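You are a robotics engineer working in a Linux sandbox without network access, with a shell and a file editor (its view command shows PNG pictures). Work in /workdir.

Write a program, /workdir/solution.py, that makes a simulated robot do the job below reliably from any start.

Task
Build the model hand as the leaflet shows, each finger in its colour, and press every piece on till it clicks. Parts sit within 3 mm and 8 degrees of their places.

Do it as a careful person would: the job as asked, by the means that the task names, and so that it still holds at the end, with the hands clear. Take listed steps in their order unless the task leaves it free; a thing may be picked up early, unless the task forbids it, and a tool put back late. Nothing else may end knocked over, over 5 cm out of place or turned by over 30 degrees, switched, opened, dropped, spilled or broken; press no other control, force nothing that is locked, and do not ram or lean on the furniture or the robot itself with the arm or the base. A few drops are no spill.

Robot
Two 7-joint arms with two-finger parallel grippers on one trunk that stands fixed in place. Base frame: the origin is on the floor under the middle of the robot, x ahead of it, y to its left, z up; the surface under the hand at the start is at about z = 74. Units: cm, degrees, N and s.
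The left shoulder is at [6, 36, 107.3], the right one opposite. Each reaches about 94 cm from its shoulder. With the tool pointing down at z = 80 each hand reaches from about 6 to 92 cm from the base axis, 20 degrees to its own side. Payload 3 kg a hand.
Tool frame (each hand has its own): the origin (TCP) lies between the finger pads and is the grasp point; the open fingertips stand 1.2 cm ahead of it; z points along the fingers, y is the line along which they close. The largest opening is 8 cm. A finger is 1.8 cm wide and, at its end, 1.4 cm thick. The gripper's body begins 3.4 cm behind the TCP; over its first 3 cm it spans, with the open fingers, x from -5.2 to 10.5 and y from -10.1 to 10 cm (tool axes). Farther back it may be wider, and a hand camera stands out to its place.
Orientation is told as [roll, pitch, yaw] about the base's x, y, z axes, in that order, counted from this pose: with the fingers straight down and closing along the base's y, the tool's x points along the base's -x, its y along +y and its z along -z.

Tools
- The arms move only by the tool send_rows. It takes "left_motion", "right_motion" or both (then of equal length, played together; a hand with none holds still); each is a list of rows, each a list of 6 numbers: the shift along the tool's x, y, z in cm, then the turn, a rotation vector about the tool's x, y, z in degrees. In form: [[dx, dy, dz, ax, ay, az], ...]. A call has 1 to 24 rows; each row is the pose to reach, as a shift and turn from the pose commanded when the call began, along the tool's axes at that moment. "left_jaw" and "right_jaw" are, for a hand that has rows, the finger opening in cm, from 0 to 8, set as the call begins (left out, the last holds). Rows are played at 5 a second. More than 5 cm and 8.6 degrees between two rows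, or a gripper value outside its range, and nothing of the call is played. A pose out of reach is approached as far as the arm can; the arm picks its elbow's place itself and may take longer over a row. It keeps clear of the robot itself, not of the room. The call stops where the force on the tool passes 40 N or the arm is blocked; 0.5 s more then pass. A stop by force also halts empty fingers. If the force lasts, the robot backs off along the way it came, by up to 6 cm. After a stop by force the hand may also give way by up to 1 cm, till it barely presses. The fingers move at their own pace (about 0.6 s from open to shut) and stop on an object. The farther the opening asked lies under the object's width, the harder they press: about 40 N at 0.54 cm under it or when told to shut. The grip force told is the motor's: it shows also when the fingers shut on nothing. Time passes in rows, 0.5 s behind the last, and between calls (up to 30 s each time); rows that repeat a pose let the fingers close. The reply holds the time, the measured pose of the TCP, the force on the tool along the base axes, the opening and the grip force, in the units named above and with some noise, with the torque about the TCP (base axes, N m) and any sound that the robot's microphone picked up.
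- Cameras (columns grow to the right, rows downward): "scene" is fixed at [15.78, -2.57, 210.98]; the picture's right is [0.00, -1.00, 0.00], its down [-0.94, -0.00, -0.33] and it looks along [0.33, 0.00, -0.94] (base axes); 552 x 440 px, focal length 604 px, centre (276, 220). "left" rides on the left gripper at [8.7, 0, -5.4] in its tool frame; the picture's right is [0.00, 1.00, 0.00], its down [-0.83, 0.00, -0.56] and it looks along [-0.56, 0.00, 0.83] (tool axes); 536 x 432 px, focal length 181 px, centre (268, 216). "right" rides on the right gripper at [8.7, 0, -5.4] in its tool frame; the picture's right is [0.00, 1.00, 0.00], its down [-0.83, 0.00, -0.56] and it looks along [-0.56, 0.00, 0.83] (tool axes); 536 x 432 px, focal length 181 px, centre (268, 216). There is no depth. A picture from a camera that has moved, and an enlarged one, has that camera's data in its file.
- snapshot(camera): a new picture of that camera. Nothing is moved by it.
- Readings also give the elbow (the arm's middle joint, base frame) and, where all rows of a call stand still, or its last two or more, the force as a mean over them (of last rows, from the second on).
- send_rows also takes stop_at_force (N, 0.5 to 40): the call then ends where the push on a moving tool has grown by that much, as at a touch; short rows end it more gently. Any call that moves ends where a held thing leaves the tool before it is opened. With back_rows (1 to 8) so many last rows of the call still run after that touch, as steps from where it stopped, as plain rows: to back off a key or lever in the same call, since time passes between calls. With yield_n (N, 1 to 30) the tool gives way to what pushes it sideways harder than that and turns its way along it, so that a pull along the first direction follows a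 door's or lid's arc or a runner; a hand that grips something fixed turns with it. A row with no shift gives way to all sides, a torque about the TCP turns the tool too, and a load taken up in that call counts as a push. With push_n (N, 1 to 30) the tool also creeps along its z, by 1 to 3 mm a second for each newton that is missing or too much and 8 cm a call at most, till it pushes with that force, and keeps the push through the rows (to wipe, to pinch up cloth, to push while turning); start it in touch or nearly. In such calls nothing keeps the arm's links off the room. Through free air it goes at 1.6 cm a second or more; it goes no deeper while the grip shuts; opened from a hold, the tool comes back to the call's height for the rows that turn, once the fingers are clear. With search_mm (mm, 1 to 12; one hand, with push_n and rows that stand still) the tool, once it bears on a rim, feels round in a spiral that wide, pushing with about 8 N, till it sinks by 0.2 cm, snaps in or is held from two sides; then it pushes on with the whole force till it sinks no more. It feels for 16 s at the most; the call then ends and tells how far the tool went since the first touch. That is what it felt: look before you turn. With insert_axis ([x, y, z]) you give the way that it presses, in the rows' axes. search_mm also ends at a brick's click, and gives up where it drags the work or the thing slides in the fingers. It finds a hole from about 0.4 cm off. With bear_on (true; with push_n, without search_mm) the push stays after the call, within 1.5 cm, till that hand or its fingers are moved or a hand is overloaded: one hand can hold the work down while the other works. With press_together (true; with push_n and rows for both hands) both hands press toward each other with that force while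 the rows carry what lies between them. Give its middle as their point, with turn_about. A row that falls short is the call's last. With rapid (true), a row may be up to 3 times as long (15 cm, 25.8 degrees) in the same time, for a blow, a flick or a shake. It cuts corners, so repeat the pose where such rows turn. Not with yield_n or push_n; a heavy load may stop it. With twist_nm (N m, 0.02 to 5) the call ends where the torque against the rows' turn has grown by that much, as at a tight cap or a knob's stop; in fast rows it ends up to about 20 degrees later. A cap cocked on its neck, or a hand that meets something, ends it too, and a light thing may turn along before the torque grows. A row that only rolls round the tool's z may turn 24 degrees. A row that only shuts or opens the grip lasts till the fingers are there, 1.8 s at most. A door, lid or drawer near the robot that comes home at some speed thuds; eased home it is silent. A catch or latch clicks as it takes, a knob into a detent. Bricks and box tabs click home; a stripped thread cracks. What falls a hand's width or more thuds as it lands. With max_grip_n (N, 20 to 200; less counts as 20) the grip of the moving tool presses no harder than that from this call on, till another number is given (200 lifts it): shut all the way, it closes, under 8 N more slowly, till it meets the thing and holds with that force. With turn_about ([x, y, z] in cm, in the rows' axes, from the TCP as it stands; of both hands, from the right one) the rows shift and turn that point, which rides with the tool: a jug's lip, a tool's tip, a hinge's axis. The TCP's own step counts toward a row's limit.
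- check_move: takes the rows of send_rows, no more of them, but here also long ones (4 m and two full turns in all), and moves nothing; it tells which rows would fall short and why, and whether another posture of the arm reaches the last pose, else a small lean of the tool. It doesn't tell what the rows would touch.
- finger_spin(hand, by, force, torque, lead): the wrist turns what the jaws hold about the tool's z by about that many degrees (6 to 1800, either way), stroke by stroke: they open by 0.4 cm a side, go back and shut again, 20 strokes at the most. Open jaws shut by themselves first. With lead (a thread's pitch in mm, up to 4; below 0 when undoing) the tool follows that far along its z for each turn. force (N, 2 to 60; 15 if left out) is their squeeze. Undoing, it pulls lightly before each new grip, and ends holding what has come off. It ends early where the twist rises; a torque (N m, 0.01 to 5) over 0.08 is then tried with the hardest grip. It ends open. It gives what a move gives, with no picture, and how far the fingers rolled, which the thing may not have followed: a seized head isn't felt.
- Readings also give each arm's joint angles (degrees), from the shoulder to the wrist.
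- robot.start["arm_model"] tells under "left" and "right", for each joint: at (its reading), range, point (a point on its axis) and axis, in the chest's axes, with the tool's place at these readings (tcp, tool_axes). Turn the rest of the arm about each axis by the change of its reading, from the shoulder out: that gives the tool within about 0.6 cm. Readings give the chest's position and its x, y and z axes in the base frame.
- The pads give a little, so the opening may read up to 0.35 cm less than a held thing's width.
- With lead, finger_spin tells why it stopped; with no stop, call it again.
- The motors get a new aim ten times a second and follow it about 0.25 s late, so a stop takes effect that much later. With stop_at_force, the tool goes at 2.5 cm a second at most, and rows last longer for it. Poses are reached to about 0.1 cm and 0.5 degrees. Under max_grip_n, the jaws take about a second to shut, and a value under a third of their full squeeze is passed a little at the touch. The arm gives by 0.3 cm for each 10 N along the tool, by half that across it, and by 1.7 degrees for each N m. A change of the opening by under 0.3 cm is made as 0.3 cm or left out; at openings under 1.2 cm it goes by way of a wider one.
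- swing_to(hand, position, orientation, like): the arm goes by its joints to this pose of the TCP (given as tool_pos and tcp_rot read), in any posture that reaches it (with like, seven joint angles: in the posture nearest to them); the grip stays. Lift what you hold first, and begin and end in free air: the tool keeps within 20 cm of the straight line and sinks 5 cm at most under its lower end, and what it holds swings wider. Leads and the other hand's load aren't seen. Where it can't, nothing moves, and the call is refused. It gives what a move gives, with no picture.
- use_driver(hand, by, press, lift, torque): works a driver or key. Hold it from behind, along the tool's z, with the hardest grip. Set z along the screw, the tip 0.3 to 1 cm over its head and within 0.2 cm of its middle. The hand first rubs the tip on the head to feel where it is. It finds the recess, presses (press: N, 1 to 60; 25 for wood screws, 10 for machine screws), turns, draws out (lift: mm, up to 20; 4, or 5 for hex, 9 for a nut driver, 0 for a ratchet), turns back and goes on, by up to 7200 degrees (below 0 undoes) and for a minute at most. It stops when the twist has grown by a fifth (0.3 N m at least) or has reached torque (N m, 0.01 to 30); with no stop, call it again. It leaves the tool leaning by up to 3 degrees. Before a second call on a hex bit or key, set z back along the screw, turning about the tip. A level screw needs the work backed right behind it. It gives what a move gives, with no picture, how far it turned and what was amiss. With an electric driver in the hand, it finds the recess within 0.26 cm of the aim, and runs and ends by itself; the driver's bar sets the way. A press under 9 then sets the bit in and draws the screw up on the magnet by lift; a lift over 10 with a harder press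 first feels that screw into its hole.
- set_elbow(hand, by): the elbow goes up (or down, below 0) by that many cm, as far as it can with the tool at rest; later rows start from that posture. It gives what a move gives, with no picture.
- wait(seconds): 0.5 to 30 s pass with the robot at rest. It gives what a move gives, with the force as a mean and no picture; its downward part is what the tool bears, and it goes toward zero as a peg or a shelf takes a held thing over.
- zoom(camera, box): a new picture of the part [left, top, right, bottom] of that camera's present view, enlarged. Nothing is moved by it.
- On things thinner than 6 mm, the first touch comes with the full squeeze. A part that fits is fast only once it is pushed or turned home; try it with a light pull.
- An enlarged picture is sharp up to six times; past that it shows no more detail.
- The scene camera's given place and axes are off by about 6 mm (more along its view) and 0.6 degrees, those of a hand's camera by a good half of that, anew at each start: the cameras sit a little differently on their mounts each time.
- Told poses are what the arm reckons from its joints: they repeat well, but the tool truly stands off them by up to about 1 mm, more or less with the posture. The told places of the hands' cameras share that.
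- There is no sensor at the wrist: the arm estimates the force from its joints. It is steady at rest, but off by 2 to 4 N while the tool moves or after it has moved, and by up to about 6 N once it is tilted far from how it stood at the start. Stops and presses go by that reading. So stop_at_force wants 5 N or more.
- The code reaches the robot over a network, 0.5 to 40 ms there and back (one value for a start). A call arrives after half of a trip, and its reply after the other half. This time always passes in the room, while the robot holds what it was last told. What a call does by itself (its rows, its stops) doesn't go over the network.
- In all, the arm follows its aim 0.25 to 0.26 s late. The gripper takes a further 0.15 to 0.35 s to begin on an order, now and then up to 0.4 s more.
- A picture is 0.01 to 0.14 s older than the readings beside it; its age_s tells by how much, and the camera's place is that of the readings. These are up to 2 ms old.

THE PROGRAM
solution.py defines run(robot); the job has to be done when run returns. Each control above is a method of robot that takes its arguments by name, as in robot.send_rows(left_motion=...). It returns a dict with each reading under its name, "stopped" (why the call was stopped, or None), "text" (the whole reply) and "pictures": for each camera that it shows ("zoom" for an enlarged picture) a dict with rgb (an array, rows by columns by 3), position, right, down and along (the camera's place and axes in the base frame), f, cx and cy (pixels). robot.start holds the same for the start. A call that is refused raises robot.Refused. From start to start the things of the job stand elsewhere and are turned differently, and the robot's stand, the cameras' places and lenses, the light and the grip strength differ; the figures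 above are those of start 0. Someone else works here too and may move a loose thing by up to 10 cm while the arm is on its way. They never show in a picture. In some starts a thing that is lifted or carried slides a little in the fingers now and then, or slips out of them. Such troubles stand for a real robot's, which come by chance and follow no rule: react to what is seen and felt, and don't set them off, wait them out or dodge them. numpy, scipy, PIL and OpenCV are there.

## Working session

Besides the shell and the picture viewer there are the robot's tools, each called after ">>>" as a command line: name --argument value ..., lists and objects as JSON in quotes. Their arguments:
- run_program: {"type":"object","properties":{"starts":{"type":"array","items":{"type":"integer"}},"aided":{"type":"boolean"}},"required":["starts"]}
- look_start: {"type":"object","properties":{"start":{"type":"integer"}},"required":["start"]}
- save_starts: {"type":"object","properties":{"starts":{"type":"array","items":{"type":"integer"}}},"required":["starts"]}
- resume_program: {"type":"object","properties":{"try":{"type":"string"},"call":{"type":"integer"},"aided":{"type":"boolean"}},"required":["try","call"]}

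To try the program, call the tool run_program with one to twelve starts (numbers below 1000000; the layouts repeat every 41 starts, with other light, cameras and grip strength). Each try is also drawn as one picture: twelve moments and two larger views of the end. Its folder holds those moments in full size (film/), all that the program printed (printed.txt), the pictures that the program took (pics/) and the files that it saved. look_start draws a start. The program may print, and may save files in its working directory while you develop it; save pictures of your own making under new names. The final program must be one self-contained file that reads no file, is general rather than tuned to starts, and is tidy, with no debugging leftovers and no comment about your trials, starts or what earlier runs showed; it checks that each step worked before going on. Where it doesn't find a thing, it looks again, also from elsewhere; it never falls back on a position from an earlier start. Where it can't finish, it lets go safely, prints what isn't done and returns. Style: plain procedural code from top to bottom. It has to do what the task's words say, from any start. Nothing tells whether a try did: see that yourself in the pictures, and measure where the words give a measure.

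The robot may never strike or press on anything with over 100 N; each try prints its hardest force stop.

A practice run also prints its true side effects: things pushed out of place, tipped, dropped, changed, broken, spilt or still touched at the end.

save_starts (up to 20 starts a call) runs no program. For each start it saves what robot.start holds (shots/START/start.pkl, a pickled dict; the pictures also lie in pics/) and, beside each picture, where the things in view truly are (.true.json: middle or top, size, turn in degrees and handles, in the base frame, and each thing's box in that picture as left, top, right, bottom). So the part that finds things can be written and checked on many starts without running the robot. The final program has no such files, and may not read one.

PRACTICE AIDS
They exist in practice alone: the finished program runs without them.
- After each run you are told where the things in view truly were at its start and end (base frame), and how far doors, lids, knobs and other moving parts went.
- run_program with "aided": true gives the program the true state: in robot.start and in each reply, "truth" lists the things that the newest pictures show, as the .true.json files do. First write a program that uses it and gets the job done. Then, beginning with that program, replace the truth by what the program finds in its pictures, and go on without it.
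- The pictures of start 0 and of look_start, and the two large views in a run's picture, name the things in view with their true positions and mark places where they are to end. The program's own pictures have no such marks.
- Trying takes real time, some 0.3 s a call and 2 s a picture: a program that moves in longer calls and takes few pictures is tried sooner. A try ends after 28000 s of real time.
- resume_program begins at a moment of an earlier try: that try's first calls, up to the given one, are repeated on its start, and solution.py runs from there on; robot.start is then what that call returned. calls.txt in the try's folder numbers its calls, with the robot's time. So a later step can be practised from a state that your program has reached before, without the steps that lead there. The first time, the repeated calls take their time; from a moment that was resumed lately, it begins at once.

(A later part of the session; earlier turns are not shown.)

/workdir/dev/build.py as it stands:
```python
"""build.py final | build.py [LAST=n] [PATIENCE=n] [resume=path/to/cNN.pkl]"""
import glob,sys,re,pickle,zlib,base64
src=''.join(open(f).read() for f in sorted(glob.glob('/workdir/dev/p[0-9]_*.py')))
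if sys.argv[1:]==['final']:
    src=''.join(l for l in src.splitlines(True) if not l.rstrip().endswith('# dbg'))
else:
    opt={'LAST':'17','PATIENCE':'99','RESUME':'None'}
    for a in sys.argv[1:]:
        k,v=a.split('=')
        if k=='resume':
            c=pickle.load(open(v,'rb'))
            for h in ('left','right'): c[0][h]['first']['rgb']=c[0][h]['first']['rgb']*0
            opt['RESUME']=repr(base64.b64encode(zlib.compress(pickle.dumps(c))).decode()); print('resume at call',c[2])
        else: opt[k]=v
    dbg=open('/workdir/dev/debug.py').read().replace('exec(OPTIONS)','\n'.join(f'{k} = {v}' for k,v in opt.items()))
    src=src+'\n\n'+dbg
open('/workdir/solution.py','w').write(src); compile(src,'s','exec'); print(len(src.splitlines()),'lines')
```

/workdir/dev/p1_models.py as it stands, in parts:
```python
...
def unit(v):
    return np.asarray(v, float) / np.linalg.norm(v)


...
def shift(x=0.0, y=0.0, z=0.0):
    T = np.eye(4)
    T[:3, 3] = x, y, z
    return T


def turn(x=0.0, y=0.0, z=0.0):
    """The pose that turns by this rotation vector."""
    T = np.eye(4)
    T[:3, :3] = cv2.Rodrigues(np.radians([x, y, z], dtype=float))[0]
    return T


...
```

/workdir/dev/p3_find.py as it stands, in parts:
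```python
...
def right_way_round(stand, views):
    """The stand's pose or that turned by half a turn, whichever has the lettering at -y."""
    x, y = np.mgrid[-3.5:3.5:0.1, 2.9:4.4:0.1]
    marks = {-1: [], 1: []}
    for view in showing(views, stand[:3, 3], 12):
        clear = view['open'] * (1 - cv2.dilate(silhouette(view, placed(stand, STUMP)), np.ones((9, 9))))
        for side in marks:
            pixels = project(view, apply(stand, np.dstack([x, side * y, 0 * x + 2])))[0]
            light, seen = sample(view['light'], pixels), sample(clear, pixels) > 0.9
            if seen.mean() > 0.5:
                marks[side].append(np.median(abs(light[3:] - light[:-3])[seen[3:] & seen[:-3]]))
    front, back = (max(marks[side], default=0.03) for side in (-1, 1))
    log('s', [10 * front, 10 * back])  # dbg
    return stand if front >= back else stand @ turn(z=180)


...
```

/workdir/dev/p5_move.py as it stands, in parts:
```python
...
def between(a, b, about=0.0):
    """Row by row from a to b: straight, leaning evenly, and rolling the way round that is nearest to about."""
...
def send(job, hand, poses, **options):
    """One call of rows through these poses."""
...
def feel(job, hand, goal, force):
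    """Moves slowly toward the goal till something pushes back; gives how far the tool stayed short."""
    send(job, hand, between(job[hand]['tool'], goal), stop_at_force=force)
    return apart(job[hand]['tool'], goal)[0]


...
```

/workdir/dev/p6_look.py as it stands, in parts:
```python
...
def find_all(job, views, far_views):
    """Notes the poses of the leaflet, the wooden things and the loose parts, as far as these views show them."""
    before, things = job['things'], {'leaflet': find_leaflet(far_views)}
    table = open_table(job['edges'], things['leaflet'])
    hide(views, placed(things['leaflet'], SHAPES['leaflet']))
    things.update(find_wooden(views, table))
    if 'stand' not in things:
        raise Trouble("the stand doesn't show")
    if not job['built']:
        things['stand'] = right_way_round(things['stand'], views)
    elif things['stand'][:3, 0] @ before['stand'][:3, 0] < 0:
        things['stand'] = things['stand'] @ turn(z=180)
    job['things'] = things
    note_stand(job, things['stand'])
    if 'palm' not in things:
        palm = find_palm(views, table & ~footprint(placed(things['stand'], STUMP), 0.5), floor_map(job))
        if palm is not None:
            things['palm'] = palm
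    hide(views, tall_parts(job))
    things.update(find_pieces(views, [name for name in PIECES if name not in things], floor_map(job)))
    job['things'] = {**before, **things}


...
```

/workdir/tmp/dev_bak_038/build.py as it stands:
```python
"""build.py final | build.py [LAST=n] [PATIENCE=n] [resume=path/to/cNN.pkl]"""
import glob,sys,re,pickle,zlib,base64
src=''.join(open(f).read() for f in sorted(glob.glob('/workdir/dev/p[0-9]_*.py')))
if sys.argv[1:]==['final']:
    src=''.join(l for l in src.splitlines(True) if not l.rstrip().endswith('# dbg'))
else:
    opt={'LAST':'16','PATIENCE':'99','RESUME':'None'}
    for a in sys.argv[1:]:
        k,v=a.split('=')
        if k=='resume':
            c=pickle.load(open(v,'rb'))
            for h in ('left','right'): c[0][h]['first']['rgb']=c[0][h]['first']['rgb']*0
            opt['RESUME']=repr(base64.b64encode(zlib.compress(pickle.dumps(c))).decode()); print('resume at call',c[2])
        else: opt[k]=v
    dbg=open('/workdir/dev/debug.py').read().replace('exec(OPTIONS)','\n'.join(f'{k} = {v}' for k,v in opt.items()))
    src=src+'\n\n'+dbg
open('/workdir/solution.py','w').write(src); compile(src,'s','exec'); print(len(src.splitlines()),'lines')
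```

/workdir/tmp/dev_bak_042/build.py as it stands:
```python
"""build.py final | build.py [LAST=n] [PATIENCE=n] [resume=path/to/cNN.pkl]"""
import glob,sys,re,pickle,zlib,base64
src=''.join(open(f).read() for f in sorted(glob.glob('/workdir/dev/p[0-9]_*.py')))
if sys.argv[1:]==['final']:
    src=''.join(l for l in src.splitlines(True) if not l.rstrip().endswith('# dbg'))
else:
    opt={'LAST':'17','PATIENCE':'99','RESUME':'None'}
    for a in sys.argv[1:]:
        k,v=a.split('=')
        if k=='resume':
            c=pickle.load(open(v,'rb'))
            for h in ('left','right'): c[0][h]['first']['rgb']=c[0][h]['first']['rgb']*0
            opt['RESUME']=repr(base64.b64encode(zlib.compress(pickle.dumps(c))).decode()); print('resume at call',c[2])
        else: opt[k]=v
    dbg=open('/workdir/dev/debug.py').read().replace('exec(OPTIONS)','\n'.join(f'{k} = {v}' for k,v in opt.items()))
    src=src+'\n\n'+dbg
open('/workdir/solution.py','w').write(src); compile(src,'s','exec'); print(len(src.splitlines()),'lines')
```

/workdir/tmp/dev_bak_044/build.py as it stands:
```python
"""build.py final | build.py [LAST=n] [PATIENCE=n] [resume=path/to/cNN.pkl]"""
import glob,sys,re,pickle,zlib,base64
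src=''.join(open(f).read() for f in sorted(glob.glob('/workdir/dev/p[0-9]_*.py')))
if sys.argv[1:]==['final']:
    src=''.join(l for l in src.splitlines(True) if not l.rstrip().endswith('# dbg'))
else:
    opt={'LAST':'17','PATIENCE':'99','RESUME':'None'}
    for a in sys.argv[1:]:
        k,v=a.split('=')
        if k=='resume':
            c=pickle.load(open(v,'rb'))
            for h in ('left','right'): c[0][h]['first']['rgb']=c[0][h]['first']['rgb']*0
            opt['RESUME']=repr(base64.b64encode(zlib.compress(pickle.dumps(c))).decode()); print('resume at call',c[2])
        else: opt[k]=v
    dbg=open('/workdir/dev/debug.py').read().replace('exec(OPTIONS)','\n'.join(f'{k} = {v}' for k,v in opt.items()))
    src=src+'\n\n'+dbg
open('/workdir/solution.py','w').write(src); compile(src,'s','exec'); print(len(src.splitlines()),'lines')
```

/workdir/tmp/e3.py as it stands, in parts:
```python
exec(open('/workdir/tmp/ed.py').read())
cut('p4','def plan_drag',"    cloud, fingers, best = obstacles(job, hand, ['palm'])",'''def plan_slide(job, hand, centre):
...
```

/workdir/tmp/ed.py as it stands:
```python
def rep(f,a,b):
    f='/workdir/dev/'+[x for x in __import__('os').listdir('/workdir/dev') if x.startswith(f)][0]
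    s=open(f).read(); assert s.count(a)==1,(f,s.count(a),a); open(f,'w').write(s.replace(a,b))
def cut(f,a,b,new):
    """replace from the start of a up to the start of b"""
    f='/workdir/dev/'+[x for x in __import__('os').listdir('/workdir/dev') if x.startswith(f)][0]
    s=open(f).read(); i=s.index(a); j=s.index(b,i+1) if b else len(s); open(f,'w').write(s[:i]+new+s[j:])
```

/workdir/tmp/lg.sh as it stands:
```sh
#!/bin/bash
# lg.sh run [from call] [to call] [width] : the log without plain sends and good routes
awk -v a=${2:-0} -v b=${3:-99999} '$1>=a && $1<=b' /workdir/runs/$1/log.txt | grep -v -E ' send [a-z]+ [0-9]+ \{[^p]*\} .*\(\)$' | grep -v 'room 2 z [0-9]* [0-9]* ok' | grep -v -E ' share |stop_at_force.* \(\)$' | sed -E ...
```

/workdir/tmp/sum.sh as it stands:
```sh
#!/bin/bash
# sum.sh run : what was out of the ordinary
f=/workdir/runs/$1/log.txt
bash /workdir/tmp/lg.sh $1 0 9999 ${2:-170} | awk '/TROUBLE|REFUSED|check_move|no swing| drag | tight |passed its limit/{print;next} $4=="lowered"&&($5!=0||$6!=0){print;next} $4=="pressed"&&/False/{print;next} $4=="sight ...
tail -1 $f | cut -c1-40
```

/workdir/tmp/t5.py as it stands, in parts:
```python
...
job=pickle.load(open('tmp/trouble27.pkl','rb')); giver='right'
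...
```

```bash
cd /workdir; grep -l "the stand has moved" runs/*/printed.txt | tr '\n' ' '; echo; grep -h " s (" runs/04[1-7]*/log.txt | sed -E 's/.* s \(//; s/\)//' | awk '{a=$1>$2?$1:$2; b=$1>$2?$2:$1; print a,b,a/b}' | sort -k3 -n | head -12 | tr '\n' ';'; cat > tmp/e4.py <<'E'
exec(open('/workdir/tmp/ed.py').read())
rep('p6',"""    if not job['built']:
        things['stand'] = right_way_round(things['stand'], views)
    elif things['stand'][:3, 0] @ before['stand'][:3, 0] < 0:
        things['stand'] = things['stand'] @ turn(z=180)
""","""    if things['stand'][:3, 0] @ before.get('stand', np.eye(4))[:3, 0] < 0:
        things['stand'] = things['stand'] @ turn(z=180)
    if not job['built']:
        things['stand'] = right_way_round(things['stand'], views)
""")
rep('p3',"""    \"\"\"The stand's pose or that turned by half a turn, whichever has the lettering at -y.\"\"\"""","""    \"\"\"The stand's pose, turned by half a turn if the lettering shows at +y and not at -y.\"\"\"""")
rep('p3',"return stand if front >= back else stand @ turn(z=180)","return stand @ turn(z=180) if back > 1.2 * front else stand")
rep('p5',"""    send(job, hand, between(job[hand]['tool'], goal), stop_at_force=force)
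""","""    back = unit((job[hand]['tool'] - goal)[:3, 3])
    last = [shift(*(distance * back)) @ goal for distance in (0.4, 0.2, 0)]
    send(job, hand, between(job[hand]['tool'], last[0]) + last[1:], stop_at_force=force)
""")
E
python tmp/e4.py; python dev/build.py
```

```text
runs/022_start8/printed.txt runs/023_start8/printed.txt 
0.30 0.30 1;0.30 0.28 1.07143;0.62 0.40 1.55;0.30 0.18 1.66667;0.57 0.32 1.78125;0.57 0.30 1.9;0.67 0.32 2.09375;0.69 0.30 2.3;0.75 0.31 2.41935;0.40 0.16 2.5;0.63 0.21 3;0.55 0.18 3.05556;2056 lines
```

>>> run_program --starts '[533,534,535,537,539,540,541,542,546,547,548,549]' --aided true

```text
start 533: the program ran to its end; ended at 981 s after 724 calls; force stops 0; side effects: none; picture: runs/048_start533/film.png
truly, at the start (base frame, cm): wrist stand middle [55.3, -4.6, 77.8], turned -148.0 degrees; printed palm middle [88.6, -25.2, 75.2], turned 135.0 degrees; red knuckle joint middle [62.1, 34.4, 75.0], turned 57.0 degrees; red finger tip middle [73.3, -7.9, 74.9], turned 170.0 degrees; orange knuckle joint middle [76.1, 7.8, 74.9], turned -56.0 degrees; orange finger joint middle [68.4, -2.7, 74.9], turned 2.0 degrees; orange finger tip middle [73.0, 16.3, 74.8], turned -172.0 degrees; yellow knuckle joint middle [60.5, -17.9, 74.9], turned 86.0 degrees; yellow finger joint middle [78.0, 14.1, 74.9], turned -46.0 degrees; yellow finger tip middle [69.9, -15.9, 74.8], turned -98.0 degrees; green knuckle joint middle [50.5, -22.6, 74.9], turned -157.0 degrees; green finger joint middle [51.9, 24.9, 74.9], turned 142.0 degrees; green finger tip middle [70.6, 10.4, 74.8], turned -73.0 degrees; blue knuckle joint middle [75.8, -13.9, 74.9], turned 118.0 degrees; blue finger joint middle [55.8, -39.3,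 74.8], turned 149.0 degrees; blue finger tip middle [68.0, 5.3, 74.7], turned -64.0 degrees
truly, at the end (base frame, cm): wrist stand middle [48.1, -2.1, 77.8], turned -1.0 degrees; printed palm middle [46.4, -2.1, 85.0], turned -1.0 degrees; red knuckle joint middle [41.3, -2.0, 85.8], turned 97.0 degrees; red finger tip middle [41.3, -2.0, 88.3], turned 54.0 degrees; orange knuckle joint middle [44.6, -2.1, 90.8], turned -57.0 degrees; orange finger joint middle [44.6, -2.1, 93.7], turned -93.0 degrees; orange finger tip middle [44.7, -2.1, 95.6], turned 83.0 degrees; yellow knuckle joint middle [46.9, -2.1, 91.3], turned -92.0 degrees; yellow finger joint middle [46.9, -2.1, 94.6], turned -90.0 degrees; yellow finger tip middle [46.9, -2.1, 96.7], turned -88.0 degrees; green knuckle joint middle [49.2, -2.1, 90.8], turned -89.0 degrees; green finger joint middle [49.2, -2.2, 93.9], turned -127.0 degrees; green finger tip middle [49.2, -2.2, 95.8], turned -92.0 degrees; blue knuckle joint middle [51.5, -2.2, 89.8], turned -93.0 degrees; blue finger joint middle [51.5, -2.1, 92.3], turned -90.0 degrees; blue finger tip middle [51.5, -2.1, 93.9], turned -82.0 degrees
The model hand is built.

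start 534: the program ran to its end; ended at 1080 s after 784 calls; force stops 0; side effects: none; picture: runs/048_start534/film.png
truly, at the start (base frame, cm): wrist stand middle [54.0, 3.4, 77.8], turned -95.0 degrees; printed palm middle [81.5, -32.0, 75.2], turned 133.0 degrees; red knuckle joint middle [76.1, 32.2, 75.1], turned -170.0 degrees; red finger tip middle [70.1, -10.9, 74.9], turned 146.0 degrees; orange knuckle joint middle [70.1, 13.5, 75.8], turned 88.0 degrees; orange finger joint middle [62.6, -36.5, 74.9], turned 115.0 degrees; orange finger tip middle [56.0, 36.2, 74.8], turned 157.0 degrees; yellow knuckle joint middle [83.2, 2.3, 74.9], turned -126.0 degrees; yellow finger joint middle [64.9, 19.9, 75.8], turned -87.0 degrees; yellow finger tip middle [62.8, -8.5, 74.8], turned -113.0 degrees; green knuckle joint middle [72.5, -4.0, 74.9], turned 81.0 degrees; green finger joint middle [76.2, 10.7, 74.9], turned 159.0 degrees; green finger tip middle [79.5, 25.0, 74.8], turned 114.0 degrees; blue knuckle joint middle [89.3, -15.6, 74.9], turned -150.0 degrees; blue finger joint middle [64.9, -16.5, 74.8], turned 97.0 degrees; blue finger tip middle [50.5, 20.3, 74.7], turned -5.0 degrees
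truly, at the end (base frame, cm): wrist stand middle [47.8, -0.1, 77.8], turned 0.0 degrees; printed palm middle [46.1, -0.2, 85.0], turned 0.0 degrees; red knuckle joint middle [41.0, -0.2, 85.8], turned -161.0 degrees; red finger tip middle [41.0, -0.2, 88.3], turned 60.0 degrees; orange knuckle joint middle [44.4, -0.2, 90.8], turned -54.0 degrees; orange finger joint middle [44.4, -0.2, 93.7], turned -90.0 degrees; orange finger tip middle [44.4, -0.2, 95.6], turned -92.0 degrees; yellow knuckle joint middle [46.7, -0.2, 91.3], turned -88.0 degrees; yellow finger joint middle [46.7, -0.2, 94.6], turned -91.0 degrees; yellow finger tip middle [46.7, -0.2, 96.7], turned -87.0 degrees; green knuckle joint middle [49.0, -0.1, 90.8], turned -88.0 degrees; green finger joint middle [49.0, -0.1, 93.9], turned -91.0 degrees; green finger tip middle [49.0, -0.1, 95.8], turned -89.0 degrees; blue knuckle joint middle [51.3, -0.1, 89.8], turned -70.0 degrees; blue finger joint middle [51.3, -0.1, 92.3], turned -126.0 degrees; blue finger tip middle [51.3, -0.1, 93.9], turned -87.0 degrees
orange middle: the fingers shut without it
The model hand is built.

start 535: the program ran to its end; ended at 933 s after 702 calls; force stops 0; side effects: none; picture: runs/048_start535/film.png
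truly, at the start (base frame, cm): wrist stand middle [57.8, -9.4, 77.8], turned 136.0 degrees; printed palm middle [72.2, -41.7, 75.2], turned -82.0 degrees; red knuckle joint middle [81.9, -7.5, 75.0], turned -62.0 degrees; red finger tip middle [78.3, 23.0, 74.9], turned 164.0 degrees; orange knuckle joint middle [54.4, 8.8, 74.9], turned 147.0 degrees; orange finger joint middle [83.0, -22.5, 74.9], turned 106.0 degrees; orange finger tip middle [66.7, 28.1, 74.8], turned 159.0 degrees; yellow knuckle joint middle [60.4, -34.2, 75.8], turned -25.0 degrees; yellow finger joint middle [57.1, 2.6, 74.9], turned -175.0 degrees; yellow finger tip middle [74.0, -26.9, 74.8], turned 5.0 degrees; green knuckle joint middle [79.1, -15.1, 74.9], turned 110.0 degrees; green finger joint middle [75.1, -1.4, 74.9], turned -78.0 degrees; green finger tip middle [80.0, 14.2, 74.8], turned -21.0 degrees; blue knuckle joint middle [75.4, -21.8, 74.9], turned 140.0 degrees; blue finger joint middle [59.1, -42.2, 74.8], turned 109.0 degrees; blue finger tip middle [69.1, -10.0, 74.7], turned 154.0 degrees
truly, at the end (base frame, cm): wrist stand middle [47.8, -9.9, 77.8], turned 0.0 degrees; printed palm middle [46.1, -9.9, 85.0], turned -1.0 degrees; red knuckle joint middle [41.0, -9.8, 85.8], turned 77.0 degrees; red finger tip middle [41.0, -9.9, 88.3], turned 83.0 degrees; orange knuckle joint middle [44.4, -9.9, 90.8], turned -77.0 degrees; orange finger joint middle [44.4, -9.9, 93.7], turned -93.0 degrees; orange finger tip middle [44.4, -9.9, 95.6], turned 105.0 degrees; yellow knuckle joint middle [46.7, -9.9, 91.3], turned -93.0 degrees; yellow finger joint middle [46.6, -9.9, 94.6], turned -77.0 degrees; yellow finger tip middle [46.6, -9.9, 96.7], turned -92.0 degrees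; green knuckle joint middle [49.0, -9.9, 90.8], turned -86.0 degrees; green finger joint middle [48.9, -9.9, 93.9], turned -86.0 degrees; green finger tip middle [48.9, -9.9, 95.8], turned -81.0 degrees; blue knuckle joint middle [51.3, -9.9, 89.8], turned -91.0 degrees; blue finger joint middle [51.2, -9.9, 92.3], turned -95.0 degrees; blue finger tip middle [51.3, -9.9, 93.9], turned -71.0 degrees
The model hand is built.

start 537: the program ran to its end; ended at 1270 s after 910 calls; force stops 0; side effects: none; picture: runs/048_start537/film.png
truly, at the start (base frame, cm): wrist stand middle [65.1, -10.8, 77.8], turned -95.0 degrees; printed palm middle [80.1, -13.5, 75.2], turned 64.0 degrees; red knuckle joint middle [80.4, 3.2, 75.0], turned 34.0 degrees; red finger tip middle [61.0, 18.4, 74.9], turned -138.0 degrees; orange knuckle joint middle [51.0, -8.0, 74.9], turned 151.0 degrees; orange finger joint middle [65.9, -43.8, 74.9], turned 46.0 degrees; orange finger tip middle [52.9, 18.7, 74.8], turned 9.0 degrees; yellow knuckle joint middle [56.0, -37.9, 75.8], turned -94.0 degrees; yellow finger joint middle [77.2, 23.5, 74.9], turned 165.0 degrees; yellow finger tip middle [68.5, -24.4, 74.8], turned -103.0 degrees; green knuckle joint middle [87.6, -22.5, 74.9], turned -56.0 degrees; green finger joint middle [56.1, 24.1, 74.9], turned -156.0 degrees; green finger tip middle [68.6, 14.3, 75.7], turned 48.0 degrees; blue knuckle joint middle [90.6, -28.3, 74.9], turned 43.0 degrees; blue finger joint middle [74.0, -15.3, 74.8], turned 171.0 degrees; blue finger tip middle [56.2, -7.9, 74.7], turned -50.0 degrees
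truly, at the end (base frame, cm): wrist stand middle [48.0, 6.0, 77.8], turned -1.0 degrees; printed palm middle [46.3, 6.0, 85.0], turned -1.0 degrees; red knuckle joint middle [41.2, 6.1, 85.8], turned 65.0 degrees; red finger tip middle [41.2, 6.1, 88.3], turned 79.0 degrees; orange knuckle joint middle [44.5, 6.1, 90.8], turned -75.0 degrees; orange finger joint middle [44.5, 6.1, 93.7], turned 83.0 degrees; orange finger tip middle [44.5, 6.1, 95.6], turned -93.0 degrees; yellow knuckle joint middle [46.8, 6.0, 91.3], turned -97.0 degrees; yellow finger joint middle [46.8, 6.0, 94.6], turned 20.0 degrees; yellow finger tip middle [46.8, 6.0, 96.7], turned -90.0 degrees; green knuckle joint middle [49.2, 6.0, 90.8], turned 16.0 degrees; green finger joint middle [49.2, 5.9, 93.9], turned -96.0 degrees; green finger tip middle [49.2, 5.9, 95.8], turned -55.0 degrees; blue knuckle joint middle [51.4, 6.0, 89.8], turned -125.0 degrees; blue finger joint middle [51.4, 6.0, 92.3], turned -91.0 degrees; blue finger tip middle [51.5, 6.0, 93.9], turned -103.0 degrees
palm: it slipped out of the fingers
red knuckle: it slipped out of the fingers
orange knuckle: it is not where it was seen
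orange knuckle: it slipped out of the fingers
green knuckle: it slipped out of the fingers
The model hand is built.

start 539: the program ran to its end; ended at 893 s after 647 calls; force stops 0; side effects: none; picture: runs/048_start539/film.png
truly, at the start (base frame, cm): wrist stand middle [60.8, -8.0, 77.8], turned 2.0 degrees; printed palm middle [46.8, -24.9, 75.2], turned 62.0 degrees; red knuckle joint middle [76.0, -7.2, 75.0], turned -21.0 degrees; red finger tip middle [57.2, 21.4, 74.9], turned -63.0 degrees; orange knuckle joint middle [53.9, 15.9, 74.9], turned 122.0 degrees; orange finger joint middle [90.6, -26.5, 74.9], turned 82.0 degrees; orange finger tip middle [77.2, 22.8, 74.8], turned 93.0 degrees; yellow knuckle joint middle [76.7, 0.7, 74.9], turned -170.0 degrees; yellow finger joint middle [66.2, 5.5, 74.9], turned 129.0 degrees; yellow finger tip middle [80.0, -44.1, 74.8], turned 20.0 degrees; green knuckle joint middle [74.3, -16.3, 74.9], turned -114.0 degrees; green finger joint middle [81.7, 13.0, 74.9], turned -78.0 degrees; green finger tip middle [58.1, 29.7, 74.8], turned 31.0 degrees; blue knuckle joint middle [62.7, -17.6, 74.9], turned -149.0 degrees; blue finger joint middle [71.3, -30.0, 75.7], turned 18.0 degrees; blue finger tip middle [47.5, 9.7, 74.7], turned 73.0 degrees
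truly, at the end (base frame, cm): wrist stand middle [47.7, -4.0, 77.8], turned 0.0 degrees; printed palm middle [46.0, -4.0, 85.0], turned 0.0 degrees; red knuckle joint middle [40.9, -4.0, 85.8], turned 83.0 degrees; red finger tip middle [40.9, -4.0, 88.3], turned 61.0 degrees; orange knuckle joint middle [44.3, -4.0, 90.8], turned -83.0 degrees; orange finger joint middle [44.3, -4.0, 93.7], turned 92.0 degrees; orange finger tip middle [44.3, -4.0, 95.6], turned 110.0 degrees; yellow knuckle joint middle [46.6, -4.0, 91.3], turned -89.0 degrees; yellow finger joint middle [46.6, -4.0, 94.6], turned -85.0 degrees; yellow finger tip middle [46.6, -4.0, 96.7], turned -92.0 degrees; green knuckle joint middle [48.9, -4.0, 90.8], turned -91.0 degrees; green finger joint middle [48.9, -4.0, 93.9], turned -92.0 degrees; green finger tip middle [48.9, -4.0, 95.8], turned -87.0 degrees; blue knuckle joint middle [51.2, -4.0, 89.8], turned -88.0 degrees; blue finger joint middle [51.2, -4.0, 92.3], turned -87.0 degrees; blue finger tip middle [51.2, -3.9, 93.9], turned -73.0 degrees
The model hand is built.

start 540: the program ran to its end; ended at 1059 s after 778 calls; force stops 0; side effects: none; picture: runs/048_start540/film.png
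truly, at the start (base frame, cm): wrist stand middle [70.5, -13.2, 77.8], turned -1.0 degrees; printed palm middle [81.1, -38.5, 75.5], turned 139.0 degrees; red knuckle joint middle [54.6, 5.7, 75.0], turned 149.0 degrees; red finger tip middle [65.3, 24.1, 75.8], turned -38.0 degrees; orange knuckle joint middle [67.0, 33.6, 74.9], turned -72.0 degrees; orange finger joint middle [65.2, -40.6, 74.9], turned 86.0 degrees; orange finger tip middle [75.0, 13.1, 74.8], turned 105.0 degrees; yellow knuckle joint middle [67.2, 0.0, 74.9], turned 93.0 degrees; yellow finger joint middle [55.6, 11.4, 74.9], turned 30.0 degrees; yellow finger tip middle [51.3, -27.5, 74.8], turned -45.0 degrees; green knuckle joint middle [54.9, -20.5, 75.0], turned -169.0 degrees; green finger joint middle [78.2, -4.5, 74.9], turned 89.0 degrees; green finger tip middle [68.7, 14.7, 75.7], turned 119.0 degrees; blue knuckle joint middle [56.7, 1.0, 74.9], turned -32.0 degrees; blue finger joint middle [49.4, -17.5, 74.8], turned 12.0 degrees; blue finger tip middle [76.3, 9.4, 74.7], turned 119.0 degrees
truly, at the end (base frame, cm): wrist stand middle [39.0, -0.1, 77.8], turned -1.0 degrees; printed palm middle [37.3, -0.1, 85.0], turned 0.0 degrees; red knuckle joint middle [32.2, -0.1, 85.8], turned 116.0 degrees; red finger tip middle [32.3, -0.1, 88.3], turned 116.0 degrees; orange knuckle joint middle [35.6, -0.1, 90.8], turned -55.0 degrees; orange finger joint middle [35.6, -0.2, 93.7], turned 62.0 degrees; orange finger tip middle [35.7, -0.2, 95.6], turned 110.0 degrees; yellow knuckle joint middle [37.9, -0.1, 91.3], turned -74.0 degrees; yellow finger joint middle [37.9, -0.2, 94.6], turned -79.0 degrees; yellow finger tip middle [37.9, -0.2, 96.7], turned -105.0 degrees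; green knuckle joint middle [40.2, -0.1, 90.8], turned 73.0 degrees; green finger joint middle [40.1, -0.1, 93.9], turned -102.0 degrees; green finger tip middle [40.1, -0.2, 95.8], turned -59.0 degrees; blue knuckle joint middle [42.5, -0.1, 89.8], turned -100.0 degrees; blue finger joint middle [42.4, -0.2, 92.3], turned -92.0 degrees; blue finger tip middle [42.4, -0.2, 93.9], turned -63.0 degrees
The model hand is built.

start 541: the program ran to its end; ended at 960 s after 685 calls; force stops 0; side effects: none; picture: runs/048_start541/film.png
truly, at the start (base frame, cm): wrist stand middle [62.7, -4.0, 77.8], turned 2.0 degrees; printed palm middle [73.1, -26.6, 79.3], turned -90.0 degrees; red knuckle joint middle [54.6, 20.6, 75.0], turned 81.0 degrees; red finger tip middle [55.3, 27.4, 74.9], turned 108.0 degrees; orange knuckle joint middle [66.8, 9.1, 75.8], turned -111.0 degrees; orange finger joint middle [50.0, -20.1, 75.8], turned -13.0 degrees; orange finger tip middle [37.3, 12.2, 74.8], turned 147.0 degrees; yellow knuckle joint middle [69.1, -38.5, 74.9], turned -61.0 degrees; yellow finger joint middle [77.1, 22.4, 74.9], turned -23.0 degrees; yellow finger tip middle [83.5, -28.6, 74.8], turned -14.0 degrees; green knuckle joint middle [66.7, -14.2, 74.9], turned 75.0 degrees; green finger joint middle [77.0, 11.9, 74.9], turned 109.0 degrees; green finger tip middle [71.0, 30.4, 74.8], turned 4.0 degrees; blue knuckle joint middle [85.3, -19.2, 74.9], turned 172.0 degrees; blue finger joint middle [54.8, 8.6, 74.8], turned -58.0 degrees; blue finger tip middle [66.2, 20.6, 75.6], turned 132.0 degrees
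truly, at the end (base frame, cm): wrist stand middle [47.8, -4.0, 77.8], turned 0.0 degrees; printed palm middle [46.1, -3.9, 85.0], turned -1.0 degrees; red knuckle joint middle [41.0, -3.8, 85.8], turned 91.0 degrees; red finger tip middle [41.1, -3.8, 88.3], turned 91.0 degrees; orange knuckle joint middle [44.4, -3.9, 90.8], turned -68.0 degrees; orange finger joint middle [44.4, -3.9, 93.7], turned -90.0 degrees; orange finger tip middle [44.4, -3.9, 95.6], turned 113.0 degrees; yellow knuckle joint middle [46.7, -4.0, 91.3], turned -88.0 degrees; yellow finger joint middle [46.7, -3.9, 94.6], turned -116.0 degrees; yellow finger tip middle [46.7, -3.9, 96.7], turned -88.0 degrees; green knuckle joint middle [49.0, -4.0, 90.8], turned -88.0 degrees; green finger joint middle [49.0, -4.0, 93.9], turned -94.0 degrees; green finger tip middle [49.0, -4.0, 95.8], turned -88.0 degrees; blue knuckle joint middle [51.3, -4.1, 89.8], turned -91.0 degrees; blue finger joint middle [51.3, -4.1, 92.3], turned -79.0 degrees; blue finger tip middle [51.3, -4.1, 93.9], turned -93.0 degrees
The model hand is built.

start 542: the program ran to its end; ended at 1068 s after 807 calls; force stops 0; side effects: none; picture: runs/048_start542/film.png
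truly, at the start (base frame, cm): wrist stand middle [54.8, -14.0, 77.8], turned 88.0 degrees; printed palm middle [80.9, -42.9, 75.2], turned -62.0 degrees; red knuckle joint middle [80.5, -8.0, 75.0], turned 98.0 degrees; red finger tip middle [57.8, 7.6, 74.9], turned 47.0 degrees; orange knuckle joint middle [74.6, 14.5, 75.8], turned 167.0 degrees; orange finger joint middle [72.8, -20.3, 74.9], turned -16.0 degrees; orange finger tip middle [59.1, 10.8, 74.8], turned 155.0 degrees; yellow knuckle joint middle [57.0, -26.8, 74.9], turned -122.0 degrees; yellow finger joint middle [79.2, -2.7, 74.9], turned -97.0 degrees; yellow finger tip middle [80.0, -14.1, 74.8], turned -66.0 degrees; green knuckle joint middle [91.2, -29.2, 74.9], turned 60.0 degrees; green finger joint middle [79.1, 14.7, 75.1], turned -98.0 degrees; green finger tip middle [56.1, -1.8, 74.8], turned 67.0 degrees; blue knuckle joint middle [74.5, -28.8, 74.9], turned 142.0 degrees; blue finger joint middle [68.7, -19.1, 74.8], turned -154.0 degrees; blue finger tip middle [71.6, -3.4, 74.7], turned 73.0 degrees
truly, at the end (base frame, cm): wrist stand middle [41.0, 0.0, 77.8], turned 0.0 degrees; printed palm middle [39.3, 0.0, 85.0], turned 0.0 degrees; red knuckle joint middle [34.2, -0.1, 85.8], turned 79.0 degrees; red finger tip middle [34.2, -0.1, 88.3], turned -95.0 degrees; orange knuckle joint middle [37.6, -0.1, 90.8], turned -66.0 degrees; orange finger joint middle [37.6, -0.1, 93.7], turned 89.0 degrees; orange finger tip middle [37.6, 0.0, 95.6], turned 140.0 degrees; yellow knuckle joint middle [39.8, 0.0, 91.3], turned -104.0 degrees; yellow finger joint middle [39.8, 0.0, 94.6], turned -112.0 degrees; yellow finger tip middle [39.8, 0.0, 96.7], turned -107.0 degrees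; green knuckle joint middle [42.1, 0.0, 90.8], turned -102.0 degrees; green finger joint middle [42.2, -0.1, 93.9], turned -148.0 degrees; green finger tip middle [42.2, -0.1, 95.8], turned -105.0 degrees; blue knuckle joint middle [44.4, -0.1, 89.8], turned -97.0 degrees; blue finger joint middle [44.5, -0.1, 92.3], turned -102.0 degrees; blue finger tip middle [44.5, -0.1, 93.9], turned -98.0 degrees
palm: the fingers met something on the way down
blue knuckle: the fingers shut without it
The model hand is built.

start 546: the program ran to its end; ended at 933 s after 666 calls; force stops 0; side effects: none; picture: runs/048_start546/film.png
truly, at the start (base frame, cm): wrist stand middle [59.6, -1.3, 77.8], turned 5.0 degrees; printed palm middle [92.7, -26.2, 78.7], turned -9.0 degrees; red knuckle joint middle [72.3, 36.6, 75.0], turned 65.0 degrees; red finger tip middle [54.8, 8.4, 74.9], turned -21.0 degrees; orange knuckle joint middle [81.0, 20.9, 74.9], turned -131.0 degrees; orange finger joint middle [71.0, -13.0, 74.9], turned -132.0 degrees; orange finger tip middle [55.9, 13.4, 74.8], turned -107.0 degrees; yellow knuckle joint middle [72.4, 5.8, 74.9], turned -153.0 degrees; yellow finger joint middle [55.3, 27.9, 74.9], turned -3.0 degrees; yellow finger tip middle [61.4, -11.3, 74.8], turned -3.0 degrees; green knuckle joint middle [74.2, -28.0, 75.0], turned -146.0 degrees; green finger joint middle [57.7, 34.6, 74.9], turned -38.0 degrees; green finger tip middle [83.6, 11.1, 74.8], turned -107.0 degrees; blue knuckle joint middle [55.2, -28.9, 74.9], turned -82.0 degrees; blue finger joint middle [89.5, -19.5, 74.8], turned -43.0 degrees; blue finger tip middle [78.7, -5.6, 74.7], turned -49.0 degrees
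truly, at the end (base frame, cm): wrist stand middle [46.0, -5.9, 77.8], turned -1.0 degrees; printed palm middle [44.3, -5.9, 85.0], turned 0.0 degrees; red knuckle joint middle [39.2, -5.9, 85.8], turned 104.0 degrees; red finger tip middle [39.2, -5.9, 88.3], turned 94.0 degrees; orange knuckle joint middle [42.6, -5.9, 90.8], turned -69.0 degrees; orange finger joint middle [42.6, -5.9, 93.7], turned -91.0 degrees; orange finger tip middle [42.6, -5.9, 95.6], turned 119.0 degrees; yellow knuckle joint middle [44.9, -5.9, 91.3], turned -83.0 degrees; yellow finger joint middle [44.8, -5.9, 94.6], turned -90.0 degrees; yellow finger tip middle [44.8, -5.9, 96.7], turned -86.0 degrees; green knuckle joint middle [47.1, -6.0, 90.8], turned 90.0 degrees; green finger joint middle [47.1, -6.0, 93.9], turned -93.0 degrees; green finger tip middle [47.1, -6.0, 95.8], turned -91.0 degrees; blue knuckle joint middle [49.5, -5.9, 89.8], turned -92.0 degrees; blue finger joint middle [49.4, -5.9, 92.3], turned -91.0 degrees; blue finger tip middle [49.4, -5.9, 93.9], turned -90.0 degrees
The model hand is built.

start 547: the program ran to its end; ended at 1152 s after 902 calls; force stops 0; side effects: none; picture: runs/048_start547/film.png
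truly, at the start (base frame, cm): wrist stand middle [70.8, -9.4, 77.8], turned 75.0 degrees; printed palm middle [53.6, -34.4, 75.2], turned 70.0 degrees; red knuckle joint middle [64.8, 6.0, 75.0], turned 114.0 degrees; red finger tip middle [84.7, 0.3, 74.9], turned -88.0 degrees; orange knuckle joint middle [57.4, 4.0, 74.9], turned 125.0 degrees; orange finger joint middle [83.8, -5.1, 74.9], turned -159.0 degrees; orange finger tip middle [71.6, -21.3, 74.8], turned -170.0 degrees; yellow knuckle joint middle [84.4, -18.3, 74.9], turned 0.0 degrees; yellow finger joint middle [60.2, -3.4, 74.9], turned 70.0 degrees; yellow finger tip middle [78.2, -44.9, 74.8], turned 45.0 degrees; green knuckle joint middle [73.7, -27.3, 75.8], turned -5.0 degrees; green finger joint middle [59.8, -7.4, 74.9], turned 172.0 degrees; green finger tip middle [77.4, 16.3, 75.7], turned -98.0 degrees; blue knuckle joint middle [91.7, -21.4, 74.9], turned 152.0 degrees; blue finger joint middle [63.8, -22.4, 74.8], turned 64.0 degrees; blue finger tip middle [80.9, 11.4, 75.6], turned 63.0 degrees
truly, at the end (base frame, cm): wrist stand middle [41.0, 0.1, 77.8], turned 0.0 degrees; printed palm middle [39.3, 0.1, 85.0], turned 0.0 degrees; red knuckle joint middle [34.2, 0.1, 85.8], turned 103.0 degrees; red finger tip middle [34.2, 0.1, 88.3], turned -99.0 degrees; orange knuckle joint middle [37.6, 0.1, 90.8], turned -67.0 degrees; orange finger joint middle [37.6, 0.1, 93.7], turned 91.0 degrees; orange finger tip middle [37.6, 0.1, 95.6], turned 57.0 degrees; yellow knuckle joint middle [39.9, 0.1, 91.3], turned -72.0 degrees; yellow finger joint middle [39.9, 0.1, 94.6], turned -110.0 degrees; green knuckle joint middle [42.2, 0.1, 90.8], turned -105.0 degrees; green finger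 joint middle [42.2, 0.1, 93.9], turned -79.0 degrees; green finger tip middle [77.4, 16.3, 75.7], turned -98.0 degrees; blue knuckle joint middle [44.5, 0.1, 89.8], turned 12.0 degrees; blue finger joint middle [44.5, 0.1, 92.3], turned -94.0 degrees; blue finger tip middle [80.9, 11.4, 75.6], turned 63.0 degrees; dowel board middle [74.3, -32.0, 74.8], turned -93.0 degrees
palm: the fingers shut without it
yellow knuckle: it slipped out of the fingers
blue knuckle: it slipped out of the fingers
blue knuckle: it slipped out of the fingers
yellow tip: it slipped out of the fingers
yellow tip: it slipped out of the fingers
yellow tip: it doesn't show on the table
yellow tip: it doesn't show on the table
yellow tip: it doesn't show on the table
yellow tip: it doesn't show on the table
yellow tip: it doesn't show on the table
Not done: yellow tip, green tip, blue tip, last check

start 548: the program ran to its end; ended at 1129 s after 788 calls; force stops 0; side effects: none; picture: runs/048_start548/film.png
truly, at the start (base frame, cm): wrist stand middle [52.7, 3.0, 77.8], turned -118.0 degrees; printed palm middle [68.6, -7.7, 75.2], turned -111.0 degrees; red knuckle joint middle [53.5, -12.2, 75.0], turned 73.0 degrees; red finger tip middle [73.5, 23.5, 75.8], turned -134.0 degrees; orange knuckle joint middle [60.5, 23.8, 74.9], turned 115.0 degrees; orange finger joint middle [62.6, -23.2, 74.9], turned 154.0 degrees; orange finger tip middle [74.7, 29.2, 74.8], turned 93.0 degrees; yellow knuckle joint middle [76.7, -46.8, 74.9], turned -16.0 degrees; yellow finger joint middle [67.9, 21.3, 75.8], turned 43.0 degrees; yellow finger tip middle [62.3, -17.5, 74.8], turned -107.0 degrees; green knuckle joint middle [76.1, -2.8, 74.9], turned -4.0 degrees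; green finger joint middle [83.0, -9.8, 74.9], turned -144.0 degrees; green finger tip middle [44.8, 17.7, 74.8], turned 122.0 degrees; blue knuckle joint middle [61.4, -10.8, 74.9], turned -16.0 degrees; blue finger joint middle [72.3, -21.0, 74.8], turned -55.0 degrees; blue finger tip middle [52.8, 14.8, 74.7], turned 42.0 degrees
truly, at the end (base frame, cm): wrist stand middle [48.0, 2.0, 77.8], turned 0.0 degrees; printed palm middle [46.3, 2.0, 85.0], turned 0.0 degrees; red knuckle joint middle [41.2, 2.1, 85.8], turned 82.0 degrees; red finger tip middle [41.2, 2.1, 88.3], turned 88.0 degrees; orange knuckle joint middle [44.6, 2.0, 90.8], turned -66.0 degrees; orange finger joint middle [44.6, 2.0, 93.7], turned -75.0 degrees; orange finger tip middle [44.6, 2.0, 95.6], turned 109.0 degrees; yellow knuckle joint middle [46.9, 2.0, 91.3], turned -92.0 degrees; yellow finger joint middle [46.9, 2.0, 94.6], turned -92.0 degrees; yellow finger tip middle [47.0, 2.0, 96.7], turned -91.0 degrees; green knuckle joint middle [49.2, 2.0, 90.8], turned -95.0 degrees; green finger joint middle [49.2, 2.0, 93.9], turned -92.0 degrees; green finger tip middle [49.3, 1.9, 95.8], turned -89.0 degrees; blue knuckle joint middle [51.5, 2.0, 89.8], turned -99.0 degrees; blue finger joint middle [51.5, 2.0, 92.3], turned -90.0 degrees; blue finger tip middle [51.5, 2.0, 93.9], turned -91.0 degrees
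palm: it is not where it was seen
The model hand is built.

start 549: the program ran to its end; ended at 935 s after 711 calls; force stops 0; side effects: none; picture: runs/048_start549/film.png
truly, at the start (base frame, cm): wrist stand middle [61.8, -11.6, 77.8], turned -89.0 degrees; printed palm middle [76.9, -14.5, 75.2], turned 87.0 degrees; red knuckle joint middle [51.3, 1.4, 75.0], turned 75.0 degrees; red finger tip middle [73.7, 20.1, 74.9], turned -103.0 degrees; orange knuckle joint middle [71.5, 9.9, 75.0], turned -19.0 degrees; orange finger joint middle [61.8, -46.2, 74.9], turned 104.0 degrees; orange finger tip middle [51.4, 16.5, 74.8], turned 44.0 degrees; yellow knuckle joint middle [74.7, 3.6, 74.9], turned -76.0 degrees; yellow finger joint middle [74.2, 8.5, 74.9], turned -19.0 degrees; yellow finger tip middle [46.1, -13.0, 74.8], turned -112.0 degrees; green knuckle joint middle [37.5, -30.7, 74.9], turned -49.0 degrees; green finger joint middle [53.1, -12.1, 74.9], turned 45.0 degrees; green finger tip middle [61.9, -2.6, 74.8], turned -123.0 degrees; blue knuckle joint middle [58.0, -44.0, 74.9], turned -26.0 degrees; blue finger joint middle [69.7, -28.5, 74.8], turned 139.0 degrees; blue finger tip middle [49.4, 6.5, 74.7], turned -92.0 degrees
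truly, at the end (base frame, cm): wrist stand middle [39.3, -0.1, 77.8], turned 0.0 degrees; printed palm middle [37.6, 0.0, 85.0], turned 0.0 degrees; red knuckle joint middle [32.5, 0.0, 85.8], turned 110.0 degrees; red finger tip middle [32.5, 0.0, 88.3], turned 72.0 degrees; orange knuckle joint middle [35.8, -0.1, 90.8], turned 147.0 degrees; orange finger joint middle [35.8, -0.1, 93.7], turned 59.0 degrees; orange finger tip middle [35.8, -0.1, 95.6], turned 123.0 degrees; yellow knuckle joint middle [38.1, 0.0, 91.3], turned -67.0 degrees; yellow finger joint middle [38.1, 0.0, 94.6], turned -70.0 degrees; yellow finger tip middle [38.1, 0.0, 96.7], turned -107.0 degrees; green knuckle joint middle [40.4, 0.0, 90.8], turned -110.0 degrees; green finger joint middle [40.4, 0.0, 93.9], turned -114.0 degrees; green finger tip middle [40.4, 0.0, 95.8], turned 63.0 degrees; blue knuckle joint middle [42.7, -0.1, 89.8], turned -102.0 degrees; blue finger joint middle [42.7, -0.1, 92.3], turned -107.0 degrees; blue finger tip middle [42.8, -0.1, 93.9], turned -80.0 degrees
The model hand is built.
```

```bash
cd /workdir; bash tmp/sum.sh 048_start547 170 | head -30; n=$(grep "TROUBLE (yellow tip) it slipped" runs/048_start547/log.txt | tail -1 | cut -d' ' -f1); awk -v a=$((n-24)) -v b=$n '$1>=a && $1<=b' runs/048_start547/log.txt | grep -v -E " share | route .* ok" | sed -E 's/ +/ /g' | cut -c1-200 | tail -22
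```

```text
65 t94 r193 TROUBLE palm the fingers shut without it
156 t212 r393 sight 0.29 [0.07 -0.01 -0.02] [0. 0. 0.] ((stand [41.06 0.12 77.78] 0 0 err [0.06 0.02 -0.02] 0.00 0))
190 t255 r461 sight 0.14 [0.21 -0.01 -0.07] [0. -0. 0.] ((stand [41.07 0.04 77.73] 0 0 err [0.07 -0.06 -0.07] 0.00 0))
256 t345 r617 TROUBLE (yellow knuckle) it slipped out of the fingers
378 t509 r910 plan (blue knuckle) 847.73 (right (-178 -24) 5.30)
388 t523 r923 TROUBLE (blue knuckle) it slipped out of the fingers
423 t560 r983 plan (blue knuckle) 404.30 (right (-157 -24) 3.26)
436 t579 r1007 TROUBLE (blue knuckle) it slipped out of the fingers
735 t988 r1766 TROUBLE (yellow tip) it slipped out of the fingers
779 t1034 r1837 TROUBLE (yellow tip) it slipped out of the fingers
804 t1053 r1885 TROUBLE (yellow tip) it doesn't show on the table
828 t1076 r1934 TROUBLE (yellow tip) it doesn't show on the table
852 t1098 r1972 TROUBLE (yellow tip) it doesn't show on the table
876 t1122 r2014 TROUBLE (yellow tip) it doesn't show on the table
900 t1144 r2056 TROUBLE (yellow tip) it doesn't show on the table
902 t1152 r2069 send right 15 {} [ 53.98
755 t1011 r1797 send right 1 {right_jaw:8.00} [ 49.53 -11.99 104.21] off [0.01 0.12] 7.95 [ 29 -13 1 143 -16 35 -137] ()
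760 t1014 r1804 send right 8 {} [ 75.87 -15.95 102.77] off [0.07 0.26] 7.95 [ 20 22 -4 107 -23 19 -144] ()
763 t1014 r1813 surveyed {near:31.50 left:53.75 right:-67.00} ((leaflet [89. 3.5 77.8] 6 0) (long board [77.61 18.03 77.8 ] 81 0) (short board [ 74.37 -31.91 77.8 ] 87 0) (rack [ 86.52 -29.65 77.8 ] 9
763 t1014 r1814 plan (yellow tip) 20.72 (right (124 -24) 3.06)
765 t1022 r1820 send right 13 {} [ 46.15 -20.88 84.64] off [0.09 0.28] 7.95 [ 43 8 -19 149 -50 28 -54] ()
768 t1023 r1823 send right 3 {} [ 50.3 -18.17 81.56] off [0.06 0.28] 7.95 [ 45 19 -20 140 -44 26 -57] ()
769 t1023 r1824 inspected (yellow tip) 1.00 [0.16 7.36] ((yt [ 49.77 -19.27 74.8 ] 216 90 err [-0.03 -0.07 0. ] -144.00 92))
769 t1023 r1824 plan (yellow tip) 20.29 (right (126 -24) 3.06)
770 t1025 r1826 send right 1 {right_jaw:3.06} [ 50.3 -18.18 81.56] off [0.01 0.41] 3.06 [ 45 19 -19 140 -44 26 -58] ()
772 t1026 r1827 send right 2 {} [ 49.5 -18.86 80.63] off [0.04 0.38] 3.06 [ 46 20 -21 141 -48 23 -55] ()
773 t1026 r1827 send right 2 {} [ 49.44 -18.87 78.13] off [0.05 0.38] 3.06 [ 45 24 -22 140 -50 19 -53] ()
774 t1028 r1829 send right 3 {stop_at_force:12} [ 49.5 -18.97 75.52] off [0.12 0.28] 3.06 [ 46 29 -22 138 -52 17 -50] ()
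775 t1029 r1830 send right 1 {right_jaw:0.00} [ 49.5 -18.94 75.63] off [0.11 0.1 ] 1.56 [ 46 29 -22 138 -52 17 -50] ()
775 t1029 r1830 picked (yellow tip) 0.12 1.56 1.66
776 t1030 r1831 send right 2 {} [ 49.5 -18.98 78.58] off [0.06 0.1 ] 1.56 [ 45 23 -21 140 -50 21 -54] ()
776 t1030 r1831 seat (yellow tip) 42.78 (162 66)
778 t1032 r1833 send right 4 {} [ 49.49 -18.92 88.62] off [0.07 0. ] 1.56 [ 43 6 -17 144 -42 34 -65] ()
779 t1034 r1837 send right 18 {} [44.31 -8.04 96.53] off [10.55 40.76] 0.00 [ 37 9 -8 121 19 76 -127] (heard: thud stopped in row 10 (right hand): the held thing left the tool; the commanded pose is n
779 t1034 r1837 TROUBLE (yellow tip) it slipped out of the fingers
779 t1034 r1837 check_load:1173 < send:1184 < follow:1192 < travel:1336 < line_up:1762 < press_on:1826 < add_part:1875 < do_step:1932
```

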